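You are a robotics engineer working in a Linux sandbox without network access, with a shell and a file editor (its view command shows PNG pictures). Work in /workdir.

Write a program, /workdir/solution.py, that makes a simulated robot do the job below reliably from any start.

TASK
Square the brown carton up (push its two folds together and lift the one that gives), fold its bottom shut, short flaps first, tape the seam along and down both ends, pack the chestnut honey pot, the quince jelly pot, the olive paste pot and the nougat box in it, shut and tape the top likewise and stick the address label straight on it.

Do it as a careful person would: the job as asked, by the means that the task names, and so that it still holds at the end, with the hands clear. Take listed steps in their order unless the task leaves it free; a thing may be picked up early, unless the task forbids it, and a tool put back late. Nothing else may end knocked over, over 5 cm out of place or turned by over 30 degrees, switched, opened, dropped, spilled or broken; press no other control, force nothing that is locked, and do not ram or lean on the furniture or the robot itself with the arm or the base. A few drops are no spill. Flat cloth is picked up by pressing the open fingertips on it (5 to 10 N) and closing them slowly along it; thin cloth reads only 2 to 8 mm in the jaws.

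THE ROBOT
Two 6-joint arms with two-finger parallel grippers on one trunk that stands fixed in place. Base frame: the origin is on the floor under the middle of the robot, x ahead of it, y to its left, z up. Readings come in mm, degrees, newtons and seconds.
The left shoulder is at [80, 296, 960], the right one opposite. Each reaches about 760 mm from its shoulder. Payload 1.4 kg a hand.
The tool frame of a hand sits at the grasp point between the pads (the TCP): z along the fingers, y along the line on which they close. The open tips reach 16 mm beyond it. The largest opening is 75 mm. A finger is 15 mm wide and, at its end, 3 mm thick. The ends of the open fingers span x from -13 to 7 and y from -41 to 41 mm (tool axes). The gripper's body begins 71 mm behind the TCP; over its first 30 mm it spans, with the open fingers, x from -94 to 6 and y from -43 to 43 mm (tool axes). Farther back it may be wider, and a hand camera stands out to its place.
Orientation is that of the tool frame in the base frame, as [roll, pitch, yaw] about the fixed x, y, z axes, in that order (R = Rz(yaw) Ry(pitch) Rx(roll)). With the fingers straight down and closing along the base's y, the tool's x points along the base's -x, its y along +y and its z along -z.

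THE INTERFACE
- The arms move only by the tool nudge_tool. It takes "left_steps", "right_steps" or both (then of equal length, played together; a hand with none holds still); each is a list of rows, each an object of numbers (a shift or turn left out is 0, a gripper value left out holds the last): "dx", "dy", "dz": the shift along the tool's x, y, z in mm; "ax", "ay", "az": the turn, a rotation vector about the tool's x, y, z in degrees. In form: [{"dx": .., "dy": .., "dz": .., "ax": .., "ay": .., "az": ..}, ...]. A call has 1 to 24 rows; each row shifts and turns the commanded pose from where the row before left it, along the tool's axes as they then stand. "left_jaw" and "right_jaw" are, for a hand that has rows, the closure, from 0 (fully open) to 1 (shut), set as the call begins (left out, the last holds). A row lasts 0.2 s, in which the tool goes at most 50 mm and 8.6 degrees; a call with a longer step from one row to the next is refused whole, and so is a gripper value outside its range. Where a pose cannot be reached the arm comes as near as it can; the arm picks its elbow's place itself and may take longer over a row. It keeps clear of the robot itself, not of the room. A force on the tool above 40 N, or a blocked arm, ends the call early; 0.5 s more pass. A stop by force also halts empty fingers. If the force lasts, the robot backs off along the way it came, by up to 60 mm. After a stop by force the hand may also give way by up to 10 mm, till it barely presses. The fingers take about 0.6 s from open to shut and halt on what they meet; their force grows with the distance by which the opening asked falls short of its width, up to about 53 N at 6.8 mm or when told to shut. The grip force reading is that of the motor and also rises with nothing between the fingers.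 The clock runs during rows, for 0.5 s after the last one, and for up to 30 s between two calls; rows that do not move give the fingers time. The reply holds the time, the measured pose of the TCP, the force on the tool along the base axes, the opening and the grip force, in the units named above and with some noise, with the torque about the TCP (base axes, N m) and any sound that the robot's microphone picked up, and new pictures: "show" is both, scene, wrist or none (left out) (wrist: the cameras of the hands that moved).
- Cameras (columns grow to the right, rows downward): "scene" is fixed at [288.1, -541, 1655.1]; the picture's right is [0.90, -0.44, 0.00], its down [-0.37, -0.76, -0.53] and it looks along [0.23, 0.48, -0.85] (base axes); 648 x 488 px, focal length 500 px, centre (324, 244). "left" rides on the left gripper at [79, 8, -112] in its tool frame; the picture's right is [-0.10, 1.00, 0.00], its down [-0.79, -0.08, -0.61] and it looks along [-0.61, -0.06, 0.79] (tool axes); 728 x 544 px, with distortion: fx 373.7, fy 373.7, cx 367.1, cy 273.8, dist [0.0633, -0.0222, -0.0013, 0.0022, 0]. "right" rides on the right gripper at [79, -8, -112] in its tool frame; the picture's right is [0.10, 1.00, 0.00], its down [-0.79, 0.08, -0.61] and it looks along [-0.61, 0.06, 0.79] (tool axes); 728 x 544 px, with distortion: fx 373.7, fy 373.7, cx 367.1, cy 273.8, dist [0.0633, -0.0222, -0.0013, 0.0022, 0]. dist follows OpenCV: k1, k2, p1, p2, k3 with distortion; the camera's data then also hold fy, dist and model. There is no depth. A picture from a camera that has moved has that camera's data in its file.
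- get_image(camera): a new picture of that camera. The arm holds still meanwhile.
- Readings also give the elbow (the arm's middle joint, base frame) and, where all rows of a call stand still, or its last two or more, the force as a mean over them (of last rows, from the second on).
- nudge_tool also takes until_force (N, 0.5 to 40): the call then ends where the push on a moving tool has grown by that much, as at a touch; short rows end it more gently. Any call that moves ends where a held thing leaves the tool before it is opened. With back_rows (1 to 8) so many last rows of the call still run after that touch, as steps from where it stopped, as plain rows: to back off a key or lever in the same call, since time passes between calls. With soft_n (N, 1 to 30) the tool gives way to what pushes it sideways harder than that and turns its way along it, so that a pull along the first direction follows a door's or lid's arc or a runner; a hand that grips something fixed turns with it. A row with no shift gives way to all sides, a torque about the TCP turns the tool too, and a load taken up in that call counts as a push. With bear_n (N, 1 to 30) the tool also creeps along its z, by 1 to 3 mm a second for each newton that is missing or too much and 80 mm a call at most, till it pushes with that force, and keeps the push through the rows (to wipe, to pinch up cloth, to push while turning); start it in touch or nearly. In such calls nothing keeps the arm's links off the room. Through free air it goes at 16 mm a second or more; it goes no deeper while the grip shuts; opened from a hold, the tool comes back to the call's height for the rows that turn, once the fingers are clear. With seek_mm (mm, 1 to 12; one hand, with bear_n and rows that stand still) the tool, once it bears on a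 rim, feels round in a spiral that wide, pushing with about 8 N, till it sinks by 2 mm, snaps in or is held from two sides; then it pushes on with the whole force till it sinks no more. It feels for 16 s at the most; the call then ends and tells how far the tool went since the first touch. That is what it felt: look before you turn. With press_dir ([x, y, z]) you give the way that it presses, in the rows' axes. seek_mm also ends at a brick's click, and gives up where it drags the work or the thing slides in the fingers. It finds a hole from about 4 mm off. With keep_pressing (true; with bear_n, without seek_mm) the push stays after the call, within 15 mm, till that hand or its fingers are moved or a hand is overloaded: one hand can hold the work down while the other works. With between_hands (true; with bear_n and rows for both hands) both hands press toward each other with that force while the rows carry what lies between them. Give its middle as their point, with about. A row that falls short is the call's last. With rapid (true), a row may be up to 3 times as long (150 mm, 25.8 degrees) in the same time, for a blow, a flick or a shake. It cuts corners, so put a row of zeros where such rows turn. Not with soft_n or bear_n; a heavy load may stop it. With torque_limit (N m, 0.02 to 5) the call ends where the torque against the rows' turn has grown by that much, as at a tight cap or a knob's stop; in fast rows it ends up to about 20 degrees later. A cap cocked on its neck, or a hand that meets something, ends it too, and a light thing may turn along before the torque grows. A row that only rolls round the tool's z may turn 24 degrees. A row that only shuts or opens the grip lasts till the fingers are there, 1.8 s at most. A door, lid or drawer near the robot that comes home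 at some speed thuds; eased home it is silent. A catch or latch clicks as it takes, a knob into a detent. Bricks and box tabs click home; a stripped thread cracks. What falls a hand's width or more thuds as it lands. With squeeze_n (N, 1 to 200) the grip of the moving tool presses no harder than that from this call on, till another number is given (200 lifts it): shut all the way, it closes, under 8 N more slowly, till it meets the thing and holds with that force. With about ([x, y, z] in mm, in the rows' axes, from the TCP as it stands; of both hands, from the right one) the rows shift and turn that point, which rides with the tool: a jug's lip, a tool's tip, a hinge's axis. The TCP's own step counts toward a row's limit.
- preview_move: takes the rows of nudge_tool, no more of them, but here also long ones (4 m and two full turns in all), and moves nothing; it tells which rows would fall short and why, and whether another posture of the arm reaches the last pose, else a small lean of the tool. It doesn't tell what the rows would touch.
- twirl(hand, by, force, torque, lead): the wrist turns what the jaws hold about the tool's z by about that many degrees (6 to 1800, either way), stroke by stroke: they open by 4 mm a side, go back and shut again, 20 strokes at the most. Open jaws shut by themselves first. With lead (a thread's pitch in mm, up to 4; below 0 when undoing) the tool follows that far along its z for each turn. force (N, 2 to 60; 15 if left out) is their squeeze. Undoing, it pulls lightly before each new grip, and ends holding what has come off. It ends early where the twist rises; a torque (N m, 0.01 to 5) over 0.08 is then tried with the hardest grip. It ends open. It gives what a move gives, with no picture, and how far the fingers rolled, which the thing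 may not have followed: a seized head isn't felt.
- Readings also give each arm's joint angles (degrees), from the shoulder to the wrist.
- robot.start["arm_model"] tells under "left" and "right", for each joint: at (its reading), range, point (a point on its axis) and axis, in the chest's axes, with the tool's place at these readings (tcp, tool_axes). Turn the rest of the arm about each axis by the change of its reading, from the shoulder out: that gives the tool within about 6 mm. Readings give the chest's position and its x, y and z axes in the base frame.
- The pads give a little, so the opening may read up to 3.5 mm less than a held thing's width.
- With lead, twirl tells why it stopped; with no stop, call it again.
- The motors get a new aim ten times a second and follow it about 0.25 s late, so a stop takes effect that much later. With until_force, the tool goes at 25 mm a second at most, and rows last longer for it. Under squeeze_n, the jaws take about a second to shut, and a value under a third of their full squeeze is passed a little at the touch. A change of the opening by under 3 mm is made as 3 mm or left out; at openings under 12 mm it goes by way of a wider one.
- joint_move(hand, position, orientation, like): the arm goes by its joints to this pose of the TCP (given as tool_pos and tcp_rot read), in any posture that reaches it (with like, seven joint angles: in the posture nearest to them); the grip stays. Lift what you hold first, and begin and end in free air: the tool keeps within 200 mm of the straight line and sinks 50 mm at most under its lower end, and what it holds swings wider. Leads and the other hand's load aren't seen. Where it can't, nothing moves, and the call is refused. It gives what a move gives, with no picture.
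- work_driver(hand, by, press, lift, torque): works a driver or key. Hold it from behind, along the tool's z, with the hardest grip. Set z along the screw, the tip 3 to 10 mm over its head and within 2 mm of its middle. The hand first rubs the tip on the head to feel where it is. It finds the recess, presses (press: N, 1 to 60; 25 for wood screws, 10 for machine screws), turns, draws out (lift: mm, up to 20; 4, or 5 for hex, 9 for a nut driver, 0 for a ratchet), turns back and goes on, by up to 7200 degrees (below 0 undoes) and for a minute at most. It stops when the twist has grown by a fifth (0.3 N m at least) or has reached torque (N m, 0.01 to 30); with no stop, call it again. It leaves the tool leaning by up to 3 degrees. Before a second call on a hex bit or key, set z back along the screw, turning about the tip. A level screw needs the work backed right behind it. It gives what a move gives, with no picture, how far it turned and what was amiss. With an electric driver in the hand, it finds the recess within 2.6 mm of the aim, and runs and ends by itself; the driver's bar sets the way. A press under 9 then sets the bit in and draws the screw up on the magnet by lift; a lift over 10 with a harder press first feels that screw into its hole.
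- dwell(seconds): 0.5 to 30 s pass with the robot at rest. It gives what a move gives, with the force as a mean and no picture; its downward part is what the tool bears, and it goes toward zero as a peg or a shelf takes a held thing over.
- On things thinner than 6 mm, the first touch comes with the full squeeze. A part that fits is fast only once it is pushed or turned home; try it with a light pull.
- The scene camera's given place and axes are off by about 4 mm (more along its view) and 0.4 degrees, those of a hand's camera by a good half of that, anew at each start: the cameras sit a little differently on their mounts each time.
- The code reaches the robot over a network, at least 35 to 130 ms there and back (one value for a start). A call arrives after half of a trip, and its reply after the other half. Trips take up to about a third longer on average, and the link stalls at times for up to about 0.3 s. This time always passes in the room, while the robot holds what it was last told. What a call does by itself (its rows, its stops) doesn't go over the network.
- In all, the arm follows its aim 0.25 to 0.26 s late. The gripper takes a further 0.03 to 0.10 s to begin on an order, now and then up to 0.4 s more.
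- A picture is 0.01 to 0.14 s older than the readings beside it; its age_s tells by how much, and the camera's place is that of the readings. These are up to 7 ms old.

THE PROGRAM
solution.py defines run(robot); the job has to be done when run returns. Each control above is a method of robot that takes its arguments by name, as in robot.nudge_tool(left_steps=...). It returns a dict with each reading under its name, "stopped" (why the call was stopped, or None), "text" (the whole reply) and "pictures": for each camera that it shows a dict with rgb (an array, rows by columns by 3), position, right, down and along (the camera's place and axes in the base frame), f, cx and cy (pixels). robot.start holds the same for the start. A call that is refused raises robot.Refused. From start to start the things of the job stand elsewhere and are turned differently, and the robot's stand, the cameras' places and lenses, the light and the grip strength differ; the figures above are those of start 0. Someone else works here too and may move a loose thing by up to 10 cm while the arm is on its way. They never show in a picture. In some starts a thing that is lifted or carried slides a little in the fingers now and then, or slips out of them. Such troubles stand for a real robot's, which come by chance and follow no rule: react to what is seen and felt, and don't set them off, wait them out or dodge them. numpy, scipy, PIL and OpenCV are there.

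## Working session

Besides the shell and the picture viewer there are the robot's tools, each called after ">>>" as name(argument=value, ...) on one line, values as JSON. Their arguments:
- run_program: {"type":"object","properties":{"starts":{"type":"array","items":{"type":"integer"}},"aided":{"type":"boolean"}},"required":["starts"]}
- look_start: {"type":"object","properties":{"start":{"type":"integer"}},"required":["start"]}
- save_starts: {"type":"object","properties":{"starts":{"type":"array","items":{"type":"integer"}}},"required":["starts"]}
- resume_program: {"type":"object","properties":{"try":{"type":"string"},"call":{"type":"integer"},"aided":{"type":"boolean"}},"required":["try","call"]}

Start 0 reads:
t: 0.0
left_tool_pos: [318.2, 236.3, 1007.8]
left_tcp_rot: [-180.0, 0.5, 179.5]
left_wrist_force: [-0.2, -0.4, -0.8]
left_ft_torque: [0.0, -0.02, 0.01]
left_width: 75.0
left_gripper_force: 0.1
left_joint angles: [12.0, 7.8, 0.0, 89.8, 82.0, 90.1, 11.5]
left_elbow: [115.1, 288.1, 1222.1]
right_tool_pos: [268.2, -49.0, 958.9]
right_tcp_rot: [179.3, 0.0, -179.5]
right_wrist_force: [-0.5, -1.0, -0.5]
right_ft_torque: [-0.01, -0.02, 0.0]
right_width: 75.0
right_gripper_force: 0.1
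right_joint angles: [44.7, 18.1, 0.0, 88.3, 73.1, 89.5, 44.2]
right_elbow: [133.0, -228.0, 1211.1]
chest position: [0.0, 0.1, 960.0]
chest axes: [[1.0, -0.0004, 0.0], [0.0004, 1.0, 0.0], [0.0, 0.0, 1.0]]
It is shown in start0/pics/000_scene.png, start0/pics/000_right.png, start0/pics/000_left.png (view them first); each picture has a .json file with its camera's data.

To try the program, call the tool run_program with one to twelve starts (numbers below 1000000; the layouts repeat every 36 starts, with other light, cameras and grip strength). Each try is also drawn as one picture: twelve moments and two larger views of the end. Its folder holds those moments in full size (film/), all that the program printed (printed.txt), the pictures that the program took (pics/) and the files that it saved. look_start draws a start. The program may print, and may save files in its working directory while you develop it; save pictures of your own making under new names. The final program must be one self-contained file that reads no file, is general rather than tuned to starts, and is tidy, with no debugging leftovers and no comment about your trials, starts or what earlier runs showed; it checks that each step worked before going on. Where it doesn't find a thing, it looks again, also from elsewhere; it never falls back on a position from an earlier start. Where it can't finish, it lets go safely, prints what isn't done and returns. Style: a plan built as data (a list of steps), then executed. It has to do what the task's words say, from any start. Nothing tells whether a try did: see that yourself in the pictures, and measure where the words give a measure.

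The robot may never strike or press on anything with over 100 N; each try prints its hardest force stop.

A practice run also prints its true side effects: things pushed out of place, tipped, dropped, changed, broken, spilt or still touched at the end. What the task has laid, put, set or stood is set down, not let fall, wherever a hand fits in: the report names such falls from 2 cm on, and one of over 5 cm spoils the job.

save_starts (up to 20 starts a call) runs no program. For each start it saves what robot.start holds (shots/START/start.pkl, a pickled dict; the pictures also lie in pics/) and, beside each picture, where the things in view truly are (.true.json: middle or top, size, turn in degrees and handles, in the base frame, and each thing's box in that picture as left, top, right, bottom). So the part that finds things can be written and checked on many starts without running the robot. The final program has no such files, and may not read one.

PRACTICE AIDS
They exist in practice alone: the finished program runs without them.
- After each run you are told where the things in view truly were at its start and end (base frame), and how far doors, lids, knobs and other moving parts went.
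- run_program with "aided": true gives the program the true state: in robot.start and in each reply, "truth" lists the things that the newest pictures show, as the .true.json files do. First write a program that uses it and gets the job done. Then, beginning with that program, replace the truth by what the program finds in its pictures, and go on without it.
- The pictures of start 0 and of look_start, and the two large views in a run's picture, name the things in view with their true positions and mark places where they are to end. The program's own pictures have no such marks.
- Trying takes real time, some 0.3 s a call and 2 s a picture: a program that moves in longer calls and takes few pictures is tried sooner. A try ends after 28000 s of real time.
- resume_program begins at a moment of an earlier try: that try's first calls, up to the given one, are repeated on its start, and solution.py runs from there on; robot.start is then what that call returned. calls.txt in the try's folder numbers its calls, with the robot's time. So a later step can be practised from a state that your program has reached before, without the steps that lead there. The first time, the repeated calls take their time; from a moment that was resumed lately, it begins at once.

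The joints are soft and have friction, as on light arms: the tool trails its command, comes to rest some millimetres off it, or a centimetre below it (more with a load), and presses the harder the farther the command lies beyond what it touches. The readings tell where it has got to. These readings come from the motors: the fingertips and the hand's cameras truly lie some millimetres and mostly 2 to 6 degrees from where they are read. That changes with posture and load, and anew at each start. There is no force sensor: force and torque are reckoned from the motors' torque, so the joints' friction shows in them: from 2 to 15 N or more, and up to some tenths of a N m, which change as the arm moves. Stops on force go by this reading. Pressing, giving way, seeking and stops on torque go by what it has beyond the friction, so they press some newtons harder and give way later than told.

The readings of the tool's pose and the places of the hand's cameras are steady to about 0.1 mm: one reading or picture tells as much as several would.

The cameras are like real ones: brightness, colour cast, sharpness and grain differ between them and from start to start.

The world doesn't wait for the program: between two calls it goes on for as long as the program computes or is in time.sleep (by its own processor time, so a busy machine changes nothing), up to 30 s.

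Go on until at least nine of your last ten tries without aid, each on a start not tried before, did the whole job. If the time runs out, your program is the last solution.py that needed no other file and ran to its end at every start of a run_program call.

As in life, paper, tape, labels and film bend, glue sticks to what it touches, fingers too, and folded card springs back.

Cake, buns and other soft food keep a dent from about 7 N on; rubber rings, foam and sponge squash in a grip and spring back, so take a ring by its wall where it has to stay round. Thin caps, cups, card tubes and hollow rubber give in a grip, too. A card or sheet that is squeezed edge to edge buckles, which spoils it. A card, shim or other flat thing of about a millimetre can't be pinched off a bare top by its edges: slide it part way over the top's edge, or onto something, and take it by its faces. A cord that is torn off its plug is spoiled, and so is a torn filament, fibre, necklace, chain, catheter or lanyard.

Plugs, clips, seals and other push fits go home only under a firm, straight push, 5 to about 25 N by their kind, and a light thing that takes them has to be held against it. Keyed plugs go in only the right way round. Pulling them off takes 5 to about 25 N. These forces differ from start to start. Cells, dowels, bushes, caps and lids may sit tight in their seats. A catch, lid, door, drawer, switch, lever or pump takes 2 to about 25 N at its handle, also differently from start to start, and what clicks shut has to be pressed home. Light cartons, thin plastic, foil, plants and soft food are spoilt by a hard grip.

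```bash
cd /workdir; ls -laR . | head -50; for f in start0/pics/*.json; do echo $f; cat $f; echo; done
```

```text
.:
total 16
drwxr-xr-x  4 agent agent 4096 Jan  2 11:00 .
drwxr-xr-x 22 root  root  4096 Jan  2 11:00 ..
drwxr-xr-x  2 agent agent 4096 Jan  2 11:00 pics
drwxr-xr-x  3 agent agent 4096 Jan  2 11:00 start0

./pics:
total 8
drwxr-xr-x 2 agent agent 4096 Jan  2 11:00 .
drwxr-xr-x 4 agent agent 4096 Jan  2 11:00 ..

./start0:
total 12
drwxr-xr-x 3 agent agent 4096 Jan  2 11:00 .
drwxr-xr-x 4 agent agent 4096 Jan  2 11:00 ..
drwxr-xr-x 2 agent agent 4096 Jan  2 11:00 pics

./start0/pics:
total 1680
drwxr-xr-x 2 agent agent   4096 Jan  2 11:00 .
drwxr-xr-x 3 agent agent   4096 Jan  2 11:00 ..
-rw-r--r-- 1 agent agent    276 Jan  1  1970 000_left.json
-rw-r--r-- 1 agent agent 555489 Jan  1  1970 000_left.png
-rw-r--r-- 1 agent agent    275 Jan  1  1970 000_right.json
-rw-r--r-- 1 agent agent 597881 Jan  1  1970 000_right.png
-rw-r--r-- 1 agent agent    196 Jan  1  1970 000_scene.json
-rw-r--r-- 1 agent agent 541993 Jan  1  1970 000_scene.png
start0/pics/000_left.json
{"position": [237.8, 245.1, 1119.9], "right": [0.1072, 0.9943, 0.0019], "down": [0.7816, -0.0854, 0.6179], "along": [0.6145, -0.0648, -0.7862], "f": 373.7, "cx": 367.1, "cy": 273.8, "fy": 373.7, "dist": [0.0633, -0.0222, -0.0013, 0.0022, 0], "model": "radial", "age_s": 0.053}
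start0/pics/000_right.json
{"position": [188.3, -58.0, 1071.3], "right": [-0.1051, 0.9944, 0.0124], "down": [0.7867, 0.0755, 0.6127], "along": [0.6083, 0.0741, -0.7902], "f": 373.7, "cx": 367.1, "cy": 273.8, "fy": 373.7, "dist": [0.0633, -0.0222, -0.0013, 0.0022, 0], "model": "radial", "age_s": 0.024}
start0/pics/000_scene.json
{"position": [288.1, -541.0, 1655.1], "right": [0.8976, -0.4408, 0.0], "down": [-0.373, -0.7595, -0.5329], "along": [0.2349, 0.4783, -0.8462], "f": 500.2, "cx": 324.0, "cy": 244.0, "age_s": 0.091}
```

View /workdir/start0/pics/000_scene.png

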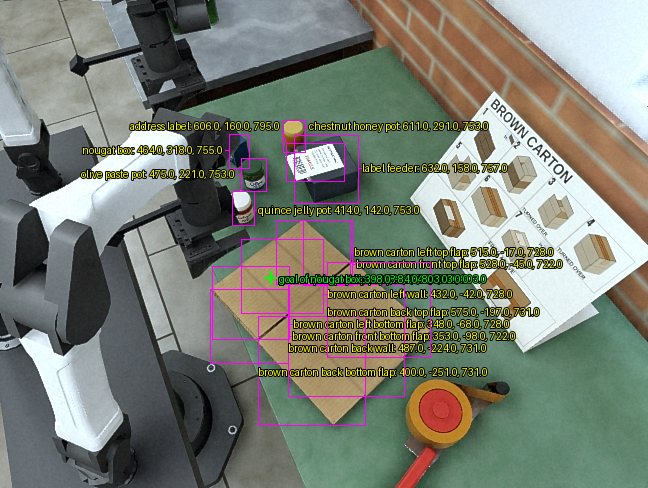

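View /workdir/start0/pics/000_right.png

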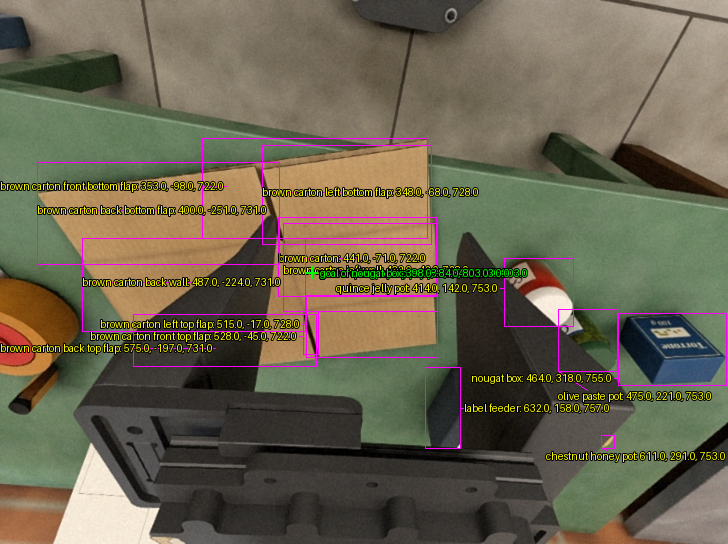

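View /workdir/start0/pics/000_left.png

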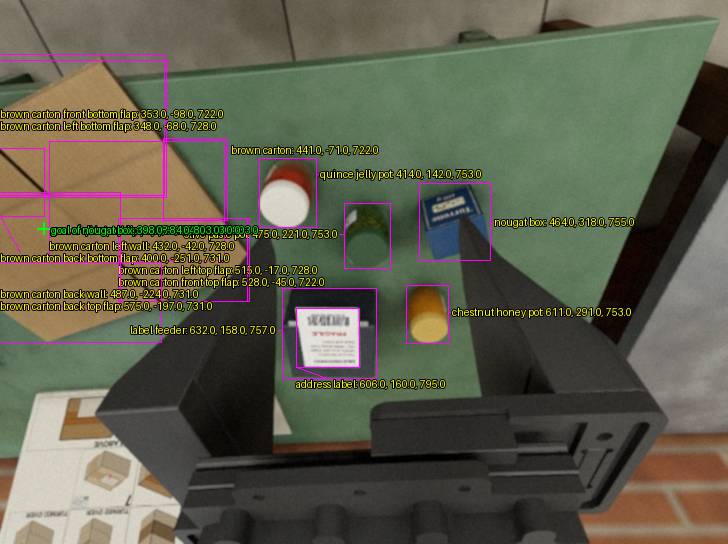

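>>> save_starts(starts=[0,1,2,3,4,5,6,7,8,9,10,11,12,13,14,15,16,17,18,19])

```text
shots/0: start.pkl, pics/000_scene.true.json, pics/000_right.true.json, pics/000_left.true.json
shots/1: start.pkl, pics/000_scene.true.json, pics/000_right.true.json, pics/000_left.true.json
shots/2: start.pkl, pics/000_scene.true.json, pics/000_right.true.json, pics/000_left.true.json
shots/3: start.pkl, pics/000_scene.true.json, pics/000_right.true.json, pics/000_left.true.json
shots/4: start.pkl, pics/000_scene.true.json, pics/000_right.true.json, pics/000_left.true.json
shots/5: start.pkl, pics/000_scene.true.json, pics/000_right.true.json, pics/000_left.true.json
shots/6: start.pkl, pics/000_scene.true.json, pics/000_right.true.json, pics/000_left.true.json
shots/7: start.pkl, pics/000_scene.true.json, pics/000_right.true.json, pics/000_left.true.json
shots/8: start.pkl, pics/000_scene.true.json, pics/000_right.true.json, pics/000_left.true.json
shots/9: start.pkl, pics/000_scene.true.json, pics/000_right.true.json, pics/000_left.true.json
shots/10: start.pkl, pics/000_scene.true.json, pics/000_right.true.json, pics/000_left.true.json
shots/11: start.pkl, pics/000_scene.true.json, pics/000_right.true.json, pics/000_left.true.json
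shots/12: start.pkl, pics/000_scene.true.json, pics/000_right.true.json, pics/000_left.true.json
shots/13: start.pkl, pics/000_scene.true.json, pics/000_right.true.json, pics/000_left.true.json
shots/14: start.pkl, pics/000_scene.true.json, pics/000_right.true.json, pics/000_left.true.json
shots/15: start.pkl, pics/000_scene.true.json, pics/000_right.true.json, pics/000_left.true.json
shots/16: start.pkl, pics/000_scene.true.json, pics/000_right.true.json, pics/000_left.true.json
shots/17: start.pkl, pics/000_scene.true.json, pics/000_right.true.json, pics/000_left.true.json
shots/18: start.pkl, pics/000_scene.true.json, pics/000_right.true.json, pics/000_left.true.json
shots/19: start.pkl, pics/000_scene.true.json, pics/000_right.true.json, pics/000_left.true.json
```

```bash
cd /workdir; nproc; free -g; python3 -c "import numpy, scipy, cv2, PIL, sys; print(sys.version, numpy.__version__, scipy.__version__, cv2.__version__)"; pip list 2>/dev/null | head -50
```

```text
2
               total        used        free      shared  buff/cache   available
Mem:               3           0           3           0           0           3
Swap:              0           0           0
3.13.15 (main, Aug  5 2026, 12:25:43) [GCC 15.3.0] 2.3.5 1.16.1 4.12.0
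```

```bash
cd /workdir; ls -R shots/0; cat shots/0/pics/000_scene.true.json; echo; python3 -c "
import pickle
d=pickle.load(open('shots/0/start.pkl','rb'))
for k,v in d.items():
    if k=='pictures':
        for c,p in v.items(): print(c,{a:(b if a!='rgb' else b.shape) for a,b in p.items()})
    else: print(k,':',v)
"; which gcc g++ cc; python3 -c "import mujoco"; python3 -c "import matplotlib"; python3 -c "import torch"
```

```text
shots/0:
pics
start.pkl

shots/0/pics:
000_left.json
000_left.png
000_left.true.json
000_right.json
000_right.png
000_right.true.json
000_scene.json
000_scene.png
000_scene.true.json
{"time_s": 0.0, "things": [{"name": "brown carton", "centre": [441.0, -71.0, 722.0], "size": [220.0, 101.0, 4.0], "yaw": -73.0, "tilt": 0, "foot_top_z": [720.0, 723.0]}, {"name": "chestnut honey pot", "centre": [611.0, 291.0, 753.0], "size": [52.0, 52.0, 66.0], "yaw": 149.0, "tilt": 0, "foot_top_z": [720.0, 786.0], "box": [283, 120, 305, 152]}, {"name": "brown carton inside", "top": [398.0, -84.0, 803.0], "size": [208.0, 148.0], "yaw": -73.0}, {"name": "quince jelly pot", "centre": [414.0, 142.0, 753.0], "size": [52.0, 52.0, 66.0], "yaw": -2.0, "tilt": 0, "foot_top_z": [720.0, 786.0], "box": [232, 191, 254, 225]}, {"name": "olive paste pot", "centre": [475.0, 221.0, 753.0], "size": [52.0, 52.0, 66.0], "yaw": -7.0, "tilt": 0, "foot_top_z": [720.0, 786.0], "box": [241, 158, 266, 191]}, {"name": "nougat box", "centre": [464.0, 318.0, 755.0], "size": [60.0, 40.0, 70.0], "yaw": 105.0, "tilt": 0, "foot_top_z": [720.0, 790.0], "box": [229, 134, 249, 168]}, {"name": "address label", "centre": [606.0, 160.0, 795.0], "size": [76.0, 114.0, 0.0], "yaw": -95.0, "tilt": 0, "foot_top_z": [794.0, 796.0], "box": [286, 143, 344, 181]}, {"name": "brown carton left bottom flap",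 "centre": [348.0, -68.0, 728.0], "handles": [[325.0, -102.0, 729.0]], "moves": "turns", "axis": [0.29, -0.96, 0.03], "pivot": [387.0, -56.0, 728.0], "now": 0.0, "shut_open": [90.0, 0.0], "box": [212, 266, 289, 339]}, {"name": "brown carton front bottom flap", "centre": [353.0, -98.0, 722.0], "handles": [[312.0, -73.0, 722.0]], "moves": "turns", "axis": [-0.29, 0.96, 0.0], "pivot": [392.0, -86.0, 722.0], "now": 0.0, "shut_open": [90.0, 0.0], "box": [210, 289, 288, 363]}, {"name": "brown carton left wall", "centre": [432.0, -42.0, 728.0], "moves": "turns", "axis": [-0.96, -0.29, 0.0], "pivot": [455.0, -119.0, 729.0], "now": 2.0, "shut_open": [90.0, 0.0], "box": [241, 239, 323, 313]}, {"name": "brown carton back bottom flap", "centre": [400.0, -251.0, 731.0], "handles": [[380.0, -294.0, 731.0]], "moves": "turns", "axis": [0.29, -0.96, 0.0], "pivot": [439.0, -239.0, 731.0], "now": 0.0, "shut_open": [90.0, 0.0], "box": [258, 316, 365, 425]}, {"name": "brown carton left top flap", "centre": [515.0, -17.0, 728.0], "handles": [[546.0, -7.0, 728.0]], "moves": "turns", "axis": [-0.29, 0.96, -0.03], "pivot": [477.0, -29.0, 728.0], "now": 0.0, "shut_open": [90.0, 0.0], "box": [276, 220, 350, 284]}, {"name": "brown carton front top flap", "centre": [528.0, -45.0, 722.0], "handles": [[559.0, -35.0, 722.0]], "moves": "turns", "axis": [0.29, -0.96, 0.0], "pivot": [489.0, -56.0, 722.0], "now": 0.0, "shut_open": [90.0, 0.0], "box": [303, 220, 352, 285]}, {"name": "brown carton back wall", "centre": [487.0, -224.0, 731.0], "moves": "turns", "axis": [-0.96, -0.29, 0.0], "pivot": [520.0, -329.0, 729.0], "now": 178.0, "shut_open": [90.0, 0.0], "box": [288, 284, 404, 396]}, {"name": "brown carton back top flap", "centre": [575.0, -197.0, 731.0], "handles": [[606.0, -188.0, 731.0]], "moves": "turns",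 "axis": [-0.29, 0.96, 0.0], "pivot": [536.0, -209.0, 731.0], "now": 0.0, "shut_open": [90.0, 0.0], "box": [327, 262, 430, 357]}, {"name": "label feeder", "centre": [632.0, 158.0, 757.0], "size": [120.0, 118.0, 75.0], "yaw": -95.0, "tilt": 0, "foot_top_z": [720.0, 795.0], "box": [294, 135, 358, 203]}]}
stopped : None
text : t: 0.0
left_tool_pos: [318.2, 236.3, 1007.8]
left_tcp_rot: [-180.0, 0.5, 179.5]
left_wrist_force: [-0.2, -0.4, -0.8]
left_ft_torque: [0.0, -0.02, 0.01]
left_width: 75.0
left_gripper_force: 0.1
left_joint angles: [12.0, 7.8, 0.0, 89.8, 82.0, 90.1, 11.5]
left_elbow: [115.1, 288.1, 1222.1]
right_tool_pos: [268.2, -49.0, 958.9]
right_tcp_rot: [179.3, 0.0, -179.5]
right_wrist_force: [-0.5, -1.0, -0.5]
right_ft_torque: [-0.01, -0.02, 0.0]
right_width: 75.0
right_gripper_force: 0.1
right_joint angles: [44.7, 18.1, 0.0, 88.3, 73.1, 89.5, 44.2]
right_elbow: [133.0, -228.0, 1211.1]
chest position: [0.0, 0.1, 960.0]
chest axes: [[1.0, -0.0004, 0.0], [0.0004, 1.0, 0.0], [0.0, 0.0, 1.0]]
t : 0.0
left_tool_pos : [318.2, 236.3, 1007.8]
left_tcp_rot : [-180.0, 0.5, 179.5]
left_wrist_force : [-0.2, -0.4, -0.8]
left_ft_torque : [0.0, -0.02, 0.01]
left_width : 75.0
left_gripper_force : 0.1
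left_joint angles : [12.0, 7.8, 0.0, 89.8, 82.0, 90.1, 11.5]
left_elbow : [115.1, 288.1, 1222.1]
right_tool_pos : [268.2, -49.0, 958.9]
right_tcp_rot : [179.3, 0.0, -179.5]
right_wrist_force : [-0.5, -1.0, -0.5]
right_ft_torque : [-0.01, -0.02, 0.0]
right_width : 75.0
right_gripper_force : 0.1
right_joint angles : [44.7, 18.1, 0.0, 88.3, 73.1, 89.5, 44.2]
right_elbow : [133.0, -228.0, 1211.1]
chest position : [0.0, 0.1, 960.0]
chest axes : [[1.0, -0.0004, 0.0], [0.0004, 1.0, 0.0], [0.0, 0.0, 1.0]]
scene {'position': array([ 288.1, -541. , 1655.1]), 'right': array([ 0.8976, -0.4408,  0.    ]), 'down': array([-0.373 , -0.7595, -0.5329]), 'along': array([ 0.2349,  0.4783, -0.8462]), 'f': 500.2, 'cx': 324.0, 'cy': 244.0, 'age_s': 0.091, 'rgb': (488, 648, 3)}
right {'position': array([ 188.3,  -58. , 1071.3]), 'right': array([-0.1051,  0.9944,  0.0124]), 'down': array([0.7867, 0.0755, 0.6127]), 'along': array([ 0.6083,  0.0741, -0.7902]), 'f': 373.7, 'cx': 367.1, 'cy': 273.8, 'fy': 373.7, 'dist': array([ 0.0633, -0.0222, -0.0013,  0.0022,  0.    ]), 'model': 'radial', 'age_s': 0.024, 'rgb': (544, 728, 3)}
left {'position': array([ 237.8,  245.1, 1119.9]), 'right': array([0.1072, 0.9943, 0.0019]), 'down': array([ 0.7816, -0.0854,  0.6179]), 'along': array([ 0.6145, -0.0648, -0.7862]), 'f': 373.7, 'cx': 367.1, 'cy': 273.8, 'fy': 373.7, 'dist': array([ 0.0633, -0.0222, -0.0013,  0.0022,  0.    ]), 'model': 'radial', 'age_s': 0.053, 'rgb': (544, 728, 3)}
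arm_model : {'left': {'at': [12.02, 7.85, 0.0, 89.75, 81.96, 90.12, 11.5], 'range': [[-148.0, 173.0], [-88.0, 118.0], [0.0, 0.0], [2.0, 175.0], [-88.0, 88.0], [2.0, 178.0], [-118.0, 118.0]], 'point': [[60.0, 300.0, -40.9], [79.6, 295.8, 0.0], [79.6, 295.8, 0.0], [114.8, 288.3, 261.5], [360.1, 236.1, 288.6], [399.3, 227.8, 214.9], [361.0, 236.0, 179.3]], 'axis': [[0.0, 0.0, -1.0], [0.2082, 0.9781, 0.0], [0.0, 0.0, 0.0], [0.2082, 0.9781, 0.0], [0.2082, 0.9781, 0.0], [0.9781, -0.2082, 0.0077], [-0.008, -0.0004, 1.0]], 'slides': [False, False, False, False, False, False, False], 'tcp': [318.0, 236.5, 47.9], 'tool_axes': [[-0.9999, 0.0089, -0.008], [0.0089, 1.0, 0.0005], [0.008, 0.0004, -1.0]]}, 'right': {'at': [44.65, 18.14, 0.0, 88.32, 73.08, 89.52, 44.16], 'range': [[-148.0, 173.0], [-88.0, 118.0], [0.0, 0.0], [2.0, 175.0], [-88.0, 88.0], [2.0, 178.0], [-118.0, 118.0]], 'point': [[60.0, -300.0, -40.9], [74.2, -285.9, 0.0], [74.2, -285.9, 0.0], [132.7, -228.2, 250.9], [311.9, -51.1, 239.0], [340.5, -22.9, 165.3], [312.4, -50.3, 129.7]], 'axis': [[0.0, 0.0, 1.0], [-0.7028, 0.7114, 0.0], [0.0, 0.0, 0.0], [-0.7028, 0.7114, 0.0], [-0.7028, 0.7114, 0.0], [-0.7114, -0.7028, -0.0081], [-0.0001, 0.0116, -0.9999]], 'slides': [False, False, False, False, False, False, False], 'tcp': [268.4, -49.1, -1.3], 'tool_axes': [[-1.0, -0.0086, 0.0], [-0.0086, 0.9999, 0.0116], [-0.0001, 0.0116, -0.9999]]}}which: no gcc in (/usr/local/sbin:/usr/local/bin:/usr/sbin:/usr/bin:/sbin:/bin)
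which: no g++ in (/usr/local/sbin:/usr/local/bin:/usr/sbin:/usr/bin:/sbin:/bin)
which: no cc in (/usr/local/sbin:/usr/local/bin:/usr/sbin:/usr/bin:/sbin:/bin)
Traceback (most recent call last):
  File "<string>", line 1, in <module>
    import matplotlib
ModuleNotFoundError: No module named 'matplotlib'
Traceback (most recent call last):
  File "<string>", line 1, in <module>
    import torch
ModuleNotFoundError: No module named 'torch'
```

>>> save_starts(starts=[20,21,22,23,24,25,26,27,28,29,30,31,32,33,34,35])

```text
shots/20: start.pkl, pics/000_scene.true.json, pics/000_right.true.json, pics/000_left.true.json
shots/21: start.pkl, pics/000_scene.true.json, pics/000_right.true.json, pics/000_left.true.json
shots/22: start.pkl, pics/000_scene.true.json, pics/000_right.true.json, pics/000_left.true.json
shots/23: start.pkl, pics/000_scene.true.json, pics/000_right.true.json, pics/000_left.true.json
shots/24: start.pkl, pics/000_scene.true.json, pics/000_right.true.json, pics/000_left.true.json
shots/25: start.pkl, pics/000_scene.true.json, pics/000_right.true.json, pics/000_left.true.json
shots/26: start.pkl, pics/000_scene.true.json, pics/000_right.true.json, pics/000_left.true.json
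shots/27: start.pkl, pics/000_scene.true.json, pics/000_right.true.json, pics/000_left.true.json
shots/28: start.pkl, pics/000_scene.true.json, pics/000_right.true.json, pics/000_left.true.json
shots/29: start.pkl, pics/000_scene.true.json, pics/000_right.true.json, pics/000_left.true.json
shots/30: start.pkl, pics/000_scene.true.json, pics/000_right.true.json, pics/000_left.true.json
shots/31: start.pkl, pics/000_scene.true.json, pics/000_right.true.json, pics/000_left.true.json
shots/32: start.pkl, pics/000_scene.true.json, pics/000_right.true.json, pics/000_left.true.json
shots/33: start.pkl, pics/000_scene.true.json, pics/000_right.true.json, pics/000_left.true.json
shots/34: start.pkl, pics/000_scene.true.json, pics/000_right.true.json, pics/000_left.true.json
shots/35: start.pkl, pics/000_scene.true.json, pics/000_right.true.json, pics/000_left.true.json
```

View /workdir/shots/0/pics/000_scene.png

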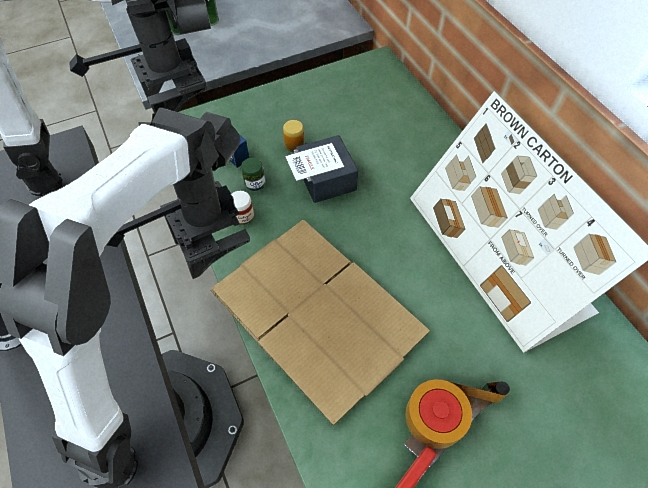

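```bash
cd /workdir; mkdir -p dev v; cat > dev/montage.py <<'E'
import sys, cv2, numpy as np
def montage(files, cols, w=None, labels=None):
    ims=[cv2.imread(f) if isinstance(f,str) else f for f in files]
    if w is None: w=ims[0].shape[1]
    h=int(w*ims[0].shape[0]/ims[0].shape[1])
    ims=[cv2.resize(i,(w,h),interpolation=cv2.INTER_AREA if i.shape[1]>w else cv2.INTER_CUBIC) for i in ims]
    for k,i in enumerate(ims):
        t=labels[k] if labels else (files[k].split('/')[-1] if isinstance(files[k],str) else str(k))
        cv2.putText(i,t,(4,16),0,0.5,(0,0,0),3);cv2.putText(i,t,(4,16),0,0.5,(0,255,255),1)
    while len(ims)%cols: ims.append(np.zeros_like(ims[0]))
    return np.vstack([np.hstack(ims[r:r+cols]) for r in range(0,len(ims),cols)])
if __name__=='__main__':
    out,cols,w=sys.argv[1],int(sys.argv[2]),int(sys.argv[3])
    cv2.imwrite(out,montage(sys.argv[4:],cols,w))
E
python3 - <<'E'
import sys; sys.path.insert(0,'dev')
from montage import *
for k in range(3):
    r=range(12*k,12*k+12)
    cv2.imwrite(f'v/m{k}.png',montage([f'shots/{i}/pics/000_scene.png' for i in r],4,480,[str(i) for i in r]))
import json
for i in range(36):
    T={}
    for c in ['scene','left','right']:
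        for t in json.load(open(f'shots/{i}/pics/000_{c}.true.json'))['things']: T[t['name']]=t
    s=f'{i}: '
    for n,t in T.items():
        if 'flap' in n or 'wall' in n: continue
        s+=f"{n[:14]} {[int(v) for v in t.get('centre',t.get('top'))]} {[int(v) for v in t['size']]} {t['yaw']:.0f}; "
    print(s)
E
```

```text
0: brown carton [441, -71, 722] [220, 101, 4] -73; chestnut honey [611, 291, 753] [52, 52, 66] 149; brown carton i [398, -84, 803] [208, 148] -73; quince jelly p [414, 142, 753] [52, 52, 66] -2; olive paste po [475, 221, 753] [52, 52, 66] -7; nougat box [464, 318, 755] [60, 40, 70] 105; address label [606, 160, 795] [76, 114, 0] -95; label feeder [632, 158, 757] [120, 118, 75] -95; 
1: brown carton [495, -92, 722] [220, 101, 4] -100; chestnut honey [374, 275, 753] [52, 52, 66] -92; brown carton i [452, -84, 803] [208, 148] -100; quince jelly p [401, 184, 753] [52, 52, 66] 172; olive paste po [483, 114, 753] [52, 52, 66] -63; nougat box [586, 194, 755] [60, 40, 70] 18; address label [631, 66, 795] [76, 114, 0] -86; 
2: brown carton [445, -230, 722] [220, 101, 4] -90; chestnut honey [449, 18, 753] [52, 52, 66] 155; brown carton i [400, -230, 803] [208, 148] -90; quince jelly p [357, 73, 753] [52, 52, 66] -109; olive paste po [455, 130, 753] [52, 52, 66] 30; nougat box [476, -73, 755] [60, 40, 70] 83; address label [560, -10, 795] [76, 114, 0] -90; 
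3: brown carton [395, -130, 722] [220, 101, 4] -90; chestnut honey [265, 113, 753] [52, 52, 66] 59; brown carton i [350, -130, 803] [208, 148] -90; quince jelly p [318, 222, 753] [52, 52, 66] 138; olive paste po [236, 199, 753] [52, 52, 66] -99; nougat box [408, 201, 755] [60, 40, 70] 21; address label [510, 90, 795] [76, 114, 0] -90; label feeder [536, 90, 757] [120, 118, 75] -90; 
4: brown carton [395, -130, 722] [220, 101, 4] -90; chestnut honey [315, 32, 753] [52, 52, 66] -118; brown carton i [350, -130, 803] [208, 148] -90; quince jelly p [565, -26, 753] [52, 52, 66] 92; olive paste po [422, 35, 753] [52, 52, 66] -28; nougat box [525, 195, 755] [60, 40, 70] 96; address label [510, 90, 795] [76, 114, 0] -90; small sauce bo [390, 779, 800] [53, 53, 160] -90; 
5: brown carton [368, -72, 722] [220, 101, 4] -85; chestnut honey [424, 147, 753] [52, 52, 66] -100; brown carton i [324, -76, 803] [208, 148] -85; quince jelly p [435, 317, 753] [52, 52, 66] -91; olive paste po [496, 233, 753] [52, 52, 66] 62; nougat box [328, 273, 755] [60, 40, 70] -130; address label [591, 113, 795] [76, 114, 0] -116; 
6: brown carton [414, -73, 722] [220, 101, 4] -83; chestnut honey [348, 302, 753] [52, 52, 66] -97; brown carton i [370, -78, 803] [208, 148] -83; quince jelly p [247, 133, 753] [52, 52, 66] 16; olive paste po [396, 142, 753] [52, 52, 66] 68; nougat box [561, 283, 755] [60, 40, 70] -69; address label [515, 150, 795] [76, 114, 0] -111; label feeder [540, 141, 757] [120, 118, 75] -111; 
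7: brown carton [444, -202, 722] [220, 101, 4] -74; chestnut honey [536, 222, 753] [52, 52, 66] 125; brown carton i [401, -214, 803] [208, 148] -74; quince jelly p [382, 85, 753] [52, 52, 66] -60; olive paste po [435, -12, 753] [52, 52, 66] -128; nougat box [482, 79, 755] [60, 40, 70] 159; address label [598, 43, 795] [76, 114, 0] -90; 
8: brown carton [449, -50, 722] [220, 101, 4] -77; chestnut honey [427, 157, 753] [52, 52, 66] -100; brown carton i [406, -60, 803] [208, 148] -77; quince jelly p [399, 242, 753] [52, 52, 66] -33; olive paste po [341, 353, 753] [52, 52, 66] 53; nougat box [469, 353, 755] [60, 40, 70] 147; address label [590, 212, 795] [76, 114, 0] -89; small sauce bo [440, 879, 800] [53, 53, 160] -90; 
9: brown carton [485, -195, 722] [220, 101, 4] -83; chestnut honey [324, 11, 753] [52, 52, 66] 106; brown carton i [441, -201, 803] [208, 148] -83; quince jelly p [305, 96, 753] [52, 52, 66] 115; olive paste po [445, 73, 753] [52, 52, 66] 173; nougat box [329, 194, 755] [60, 40, 70] 40; address label [621, -12, 795] [76, 114, 0] -72; label feeder [646, -4, 757] [120, 118, 75] -72; 
10: brown carton [374, -22, 722] [220, 101, 4] -91; chestnut honey [293, 144, 753] [52, 52, 66] 111; brown carton i [329, -22, 803] [208, 148] -91; quince jelly p [207, 88, 753] [52, 52, 66] -74; olive paste po [396, 371, 753] [52, 52, 66] -18; nougat box [235, 240, 755] [60, 40, 70] -56; address label [481, 178, 795] [76, 114, 0] -78; label feeder [506, 184, 757] [120, 118, 75] -78; 
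11: brown carton [326, -43, 722] [220, 101, 4] -71; chestnut honey [355, 233, 753] [52, 52, 66] -57; brown carton i [283, -57, 803] [208, 148] -71; quince jelly p [348, 328, 753] [52, 52, 66] -77; olive paste po [438, 159, 753] [52, 52, 66] -2; nougat box [271, 182, 755] [60, 40, 70] 91; address label [562, 127, 795] [76, 114, 0] -75; label feeder [587, 133, 757] [120, 118, 75] -75; 
12: brown carton [422, -163, 722] [220, 101, 4] -104; chestnut honey [319, 197, 753] [52, 52, 66] -34; brown carton i [379, -152, 803] [208, 148] -104; quince jelly p [464, 57, 753] [52, 52, 66] 112; olive paste po [332, 16, 753] [52, 52, 66] -167; nougat box [420, 153, 755] [60, 40, 70] 18; address label [582, 71, 795] [76, 114, 0] -107; 
13: brown carton [400, -224, 722] [220, 101, 4] -101; chestnut honey [366, -6, 753] [52, 52, 66] -16; brown carton i [356, -215, 803] [208, 148] -101; quince jelly p [385, 82, 753] [52, 52, 66] 166; olive paste po [391, 177, 753] [52, 52, 66] -12; nougat box [553, 198, 755] [60, 40, 70] -94; address label [573, 63, 795] [76, 114, 0] -117; label feeder [596, 51, 757] [120, 118, 75] -117; 
14: brown carton [443, -60, 722] [220, 101, 4] -94; chestnut honey [357, 109, 753] [52, 52, 66] 103; brown carton i [399, -57, 803] [208, 148] -94; quince jelly p [325, 215, 753] [52, 52, 66] -20; olive paste po [468, 110, 753] [52, 52, 66] 87; nougat box [519, 302, 755] [60, 40, 70] 145; address label [592, 172, 795] [76, 114, 0] -98; 
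15: brown carton [401, -194, 722] [220, 101, 4] -8; chestnut honey [467, 214, 753] [52, 52, 66] 167; brown carton i [395, -239, 803] [208, 148] -8; quince jelly p [451, 136, 753] [52, 52, 66] -82; olive paste po [319, 56, 753] [52, 52, 66] 89; nougat box [392, -14, 755] [60, 40, 70] 11; address label [557, 90, 795] [76, 114, 0] -83; 
16: brown carton [395, -80, 722] [220, 101, 4] -90; chestnut honey [267, 96, 753] [52, 52, 66] -60; brown carton i [350, -80, 803] [208, 148] -90; quince jelly p [233, 205, 753] [52, 52, 66] 171; olive paste po [434, 72, 753] [52, 52, 66] 92; nougat box [309, 282, 755] [60, 40, 70] -22; address label [510, 140, 795] [76, 114, 0] -90; 
17: brown carton [471, -125, 722] [220, 101, 4] -85; chestnut honey [264, 69, 753] [52, 52, 66] 90; brown carton i [427, -129, 803] [208, 148] -85; quince jelly p [351, 48, 753] [52, 52, 66] 109; olive paste po [434, 50, 753] [52, 52, 66] 91; nougat box [321, 197, 755] [60, 40, 70] -134; address label [557, 117, 795] [76, 114, 0] -120; label feeder [579, 104, 757] [120, 118, 75] -120; 
18: brown carton [395, -80, 722] [220, 101, 4] -90; chestnut honey [276, 85, 753] [52, 52, 66] 25; brown carton i [350, -80, 803] [208, 148] -90; quince jelly p [301, 277, 753] [52, 52, 66] -145; olive paste po [395, 105, 753] [52, 52, 66] -80; nougat box [421, 172, 755] [60, 40, 70] 173; address label [510, 140, 795] [76, 114, 0] -90; 
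19: brown carton [398, -171, 722] [220, 101, 4] -100; brown carton i [354, -164, 803] [208, 148] -100; quince jelly p [351, 69, 753] [52, 52, 66] 10; olive paste po [232, -6, 753] [52, 52, 66] 137; nougat box [356, 156, 755] [60, 40, 70] -70; address label [489, 40, 795] [76, 114, 0] -69; label feeder [514, 49, 757] [120, 118, 75] -69; 
20: brown carton [495, -130, 722] [220, 101, 4] -90; chestnut honey [418, 154, 753] [52, 52, 66] -20; brown carton i [450, -130, 803] [208, 148] -90; quince jelly p [498, 28, 753] [52, 52, 66] 177; olive paste po [523, 241, 753] [52, 52, 66] 106; nougat box [395, 62, 755] [60, 40, 70] 154; address label [610, 90, 795] [76, 114, 0] -90; label feeder [636, 90, 757] [120, 118, 75] -90; 
21: brown carton [474, -200, 722] [220, 101, 4] -90; chestnut honey [474, 5, 753] [52, 52, 66] -105; brown carton i [430, -200, 803] [208, 148] -90; quince jelly p [408, 116, 753] [52, 52, 66] -88; olive paste po [479, 195, 753] [52, 52, 66] 62; nougat box [374, 189, 755] [60, 40, 70] 20; address label [610, 40, 795] [76, 114, 0] -90; label feeder [636, 40, 757] [120, 118, 75] -90; 
22: brown carton [471, -181, 722] [220, 101, 4] -105; chestnut honey [499, 27, 753] [52, 52, 66] -134; brown carton i [428, -170, 803] [208, 148] -105; quince jelly p [413, 107, 753] [52, 52, 66] -95; olive paste po [599, 177, 753] [52, 52, 66] 120; nougat box [459, 202, 755] [60, 40, 70] -91; address label [667, 37, 795] [76, 114, 0] -124; 
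23: brown carton [446, -173, 722] [220, 101, 4] -62; chestnut honey [329, 132, 753] [52, 52, 66] 65; brown carton i [407, -194, 803] [208, 148] -62; quince jelly p [316, 38, 753] [52, 52, 66] 158; olive paste po [471, 12, 753] [52, 52, 66] -149; nougat box [505, 132, 755] [60, 40, 70] 180; address label [616, -12, 795] [76, 114, 0] -120; 
24: brown carton [301, -122, 722] [220, 101, 4] -98; chestnut honey [230, 46, 753] [52, 52, 66] -109; brown carton i [257, -116, 803] [208, 148] -98; quince jelly p [258, 206, 753] [52, 52, 66] 69; olive paste po [371, 58, 753] [52, 52, 66] 168; nougat box [344, 169, 755] [60, 40, 70] -174; address label [483, 36, 795] [76, 114, 0] -103; 
25: brown carton [359, -144, 722] [220, 101, 4] -79; chestnut honey [252, 53, 753] [52, 52, 66] 41; brown carton i [315, -153, 803] [208, 148] -79; quince jelly p [253, 137, 753] [52, 52, 66] 174; olive paste po [404, 35, 753] [52, 52, 66] 62; nougat box [412, 217, 755] [60, 40, 70] -81; address label [513, 92, 795] [76, 114, 0] -105; label feeder [538, 85, 757] [120, 118, 75] -105; 
26: brown carton [487, -55, 722] [220, 101, 4] -75; chestnut honey [416, 159, 753] [52, 52, 66] 26; brown carton i [444, -66, 803] [208, 148] -75; quince jelly p [368, 299, 753] [52, 52, 66] 137; olive paste po [546, 292, 753] [52, 52, 66] -21; nougat box [523, 172, 755] [60, 40, 70] 145; address label [641, 181, 795] [76, 114, 0] -104; 
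27: brown carton [444, -172, 722] [220, 101, 4] -83; chestnut honey [328, 14, 753] [52, 52, 66] -130; brown carton i [400, -177, 803] [208, 148] -83; quince jelly p [330, 103, 753] [52, 52, 66] 80; olive paste po [483, 23, 753] [52, 52, 66] -167; nougat box [471, 157, 755] [60, 40, 70] 25; address label [593, 58, 795] [76, 114, 0] -80; 
28: brown carton [467, -48, 722] [220, 101, 4] -87; chestnut honey [273, 233, 753] [52, 52, 66] -172; brown carton i [422, -50, 803] [208, 148] -87; quince jelly p [283, 378, 753] [52, 52, 66] 54; olive paste po [415, 138, 753] [52, 52, 66] -72; nougat box [408, 242, 755] [60, 40, 70] -88; address label [533, 196, 795] [76, 114, 0] -105; label feeder [559, 189, 757] [120, 118, 75] -105; 
29: brown carton [442, -141, 722] [220, 101, 4] -104; chestnut honey [441, 118, 753] [52, 52, 66] 141; brown carton i [398, -130, 803] [208, 148] -104; quince jelly p [336, 85, 753] [52, 52, 66] 161; olive paste po [440, 236, 753] [52, 52, 66] -100; nougat box [340, 286, 755] [60, 40, 70] -13; address label [624, 24, 795] [76, 114, 0] -80; 
30: brown carton [485, -49, 722] [220, 101, 4] -76; chestnut honey [413, 235, 753] [52, 52, 66] -85; brown carton i [442, -59, 803] [208, 148] -76; quince jelly p [517, 216, 753] [52, 52, 66] -144; olive paste po [507, 300, 753] [52, 52, 66] 178; nougat box [525, 130, 755] [60, 40, 70] -158; address label [719, 159, 795] [76, 114, 0] -113; small sauce bo [540, 879, 800] [53, 53, 160] -90; 
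31: brown carton [395, -130, 722] [220, 101, 4] -90; chestnut honey [306, 104, 753] [52, 52, 66] -132; brown carton i [350, -130, 803] [208, 148] -90; quince jelly p [310, 218, 753] [52, 52, 66] 76; olive paste po [472, 220, 753] [52, 52, 66] 145; nougat box [395, 108, 755] [60, 40, 70] 54; address label [510, 90, 795] [76, 114, 0] -90; label feeder [536, 90, 757] [120, 118, 75] -90; 
32: brown carton [399, -138, 722] [220, 101, 4] -95; chestnut honey [439, 136, 753] [52, 52, 66] 50; brown carton i [354, -134, 803] [208, 148] -95; quince jelly p [343, 71, 753] [52, 52, 66] -138; olive paste po [458, 25, 753] [52, 52, 66] 3; nougat box [484, 252, 755] [60, 40, 70] 0; address label [586, 52, 795] [76, 114, 0] -63; 
33: brown carton [445, -180, 722] [220, 101, 4] -90; chestnut honey [295, -5, 753] [52, 52, 66] -156; brown carton i [400, -180, 803] [208, 148] -90; quince jelly p [359, 137, 753] [52, 52, 66] 119; olive paste po [467, -20, 753] [52, 52, 66] 8; nougat box [470, 124, 755] [60, 40, 70] 159; address label [560, 40, 795] [76, 114, 0] -90; 
34: brown carton [454, -152, 722] [220, 101, 4] -105; chestnut honey [303, 65, 753] [52, 52, 66] -157; brown carton i [411, -141, 803] [208, 148] -105; quince jelly p [389, 290, 753] [52, 52, 66] -97; olive paste po [431, 62, 753] [52, 52, 66] -42; nougat box [448, 179, 755] [60, 40, 70] 22; address label [561, 63, 795] [76, 114, 0] -69; 
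35: brown carton [469, -167, 722] [220, 101, 4] -89; chestnut honey [572, 221, 753] [52, 52, 66] 98; brown carton i [424, -168, 803] [208, 148] -89; quince jelly p [439, 244, 753] [52, 52, 66] -6; olive paste po [424, 87, 753] [52, 52, 66] -51; nougat box [511, 75, 755] [60, 40, 70] -105; address label [691, 69, 795] [76, 114, 0] -83; 
```

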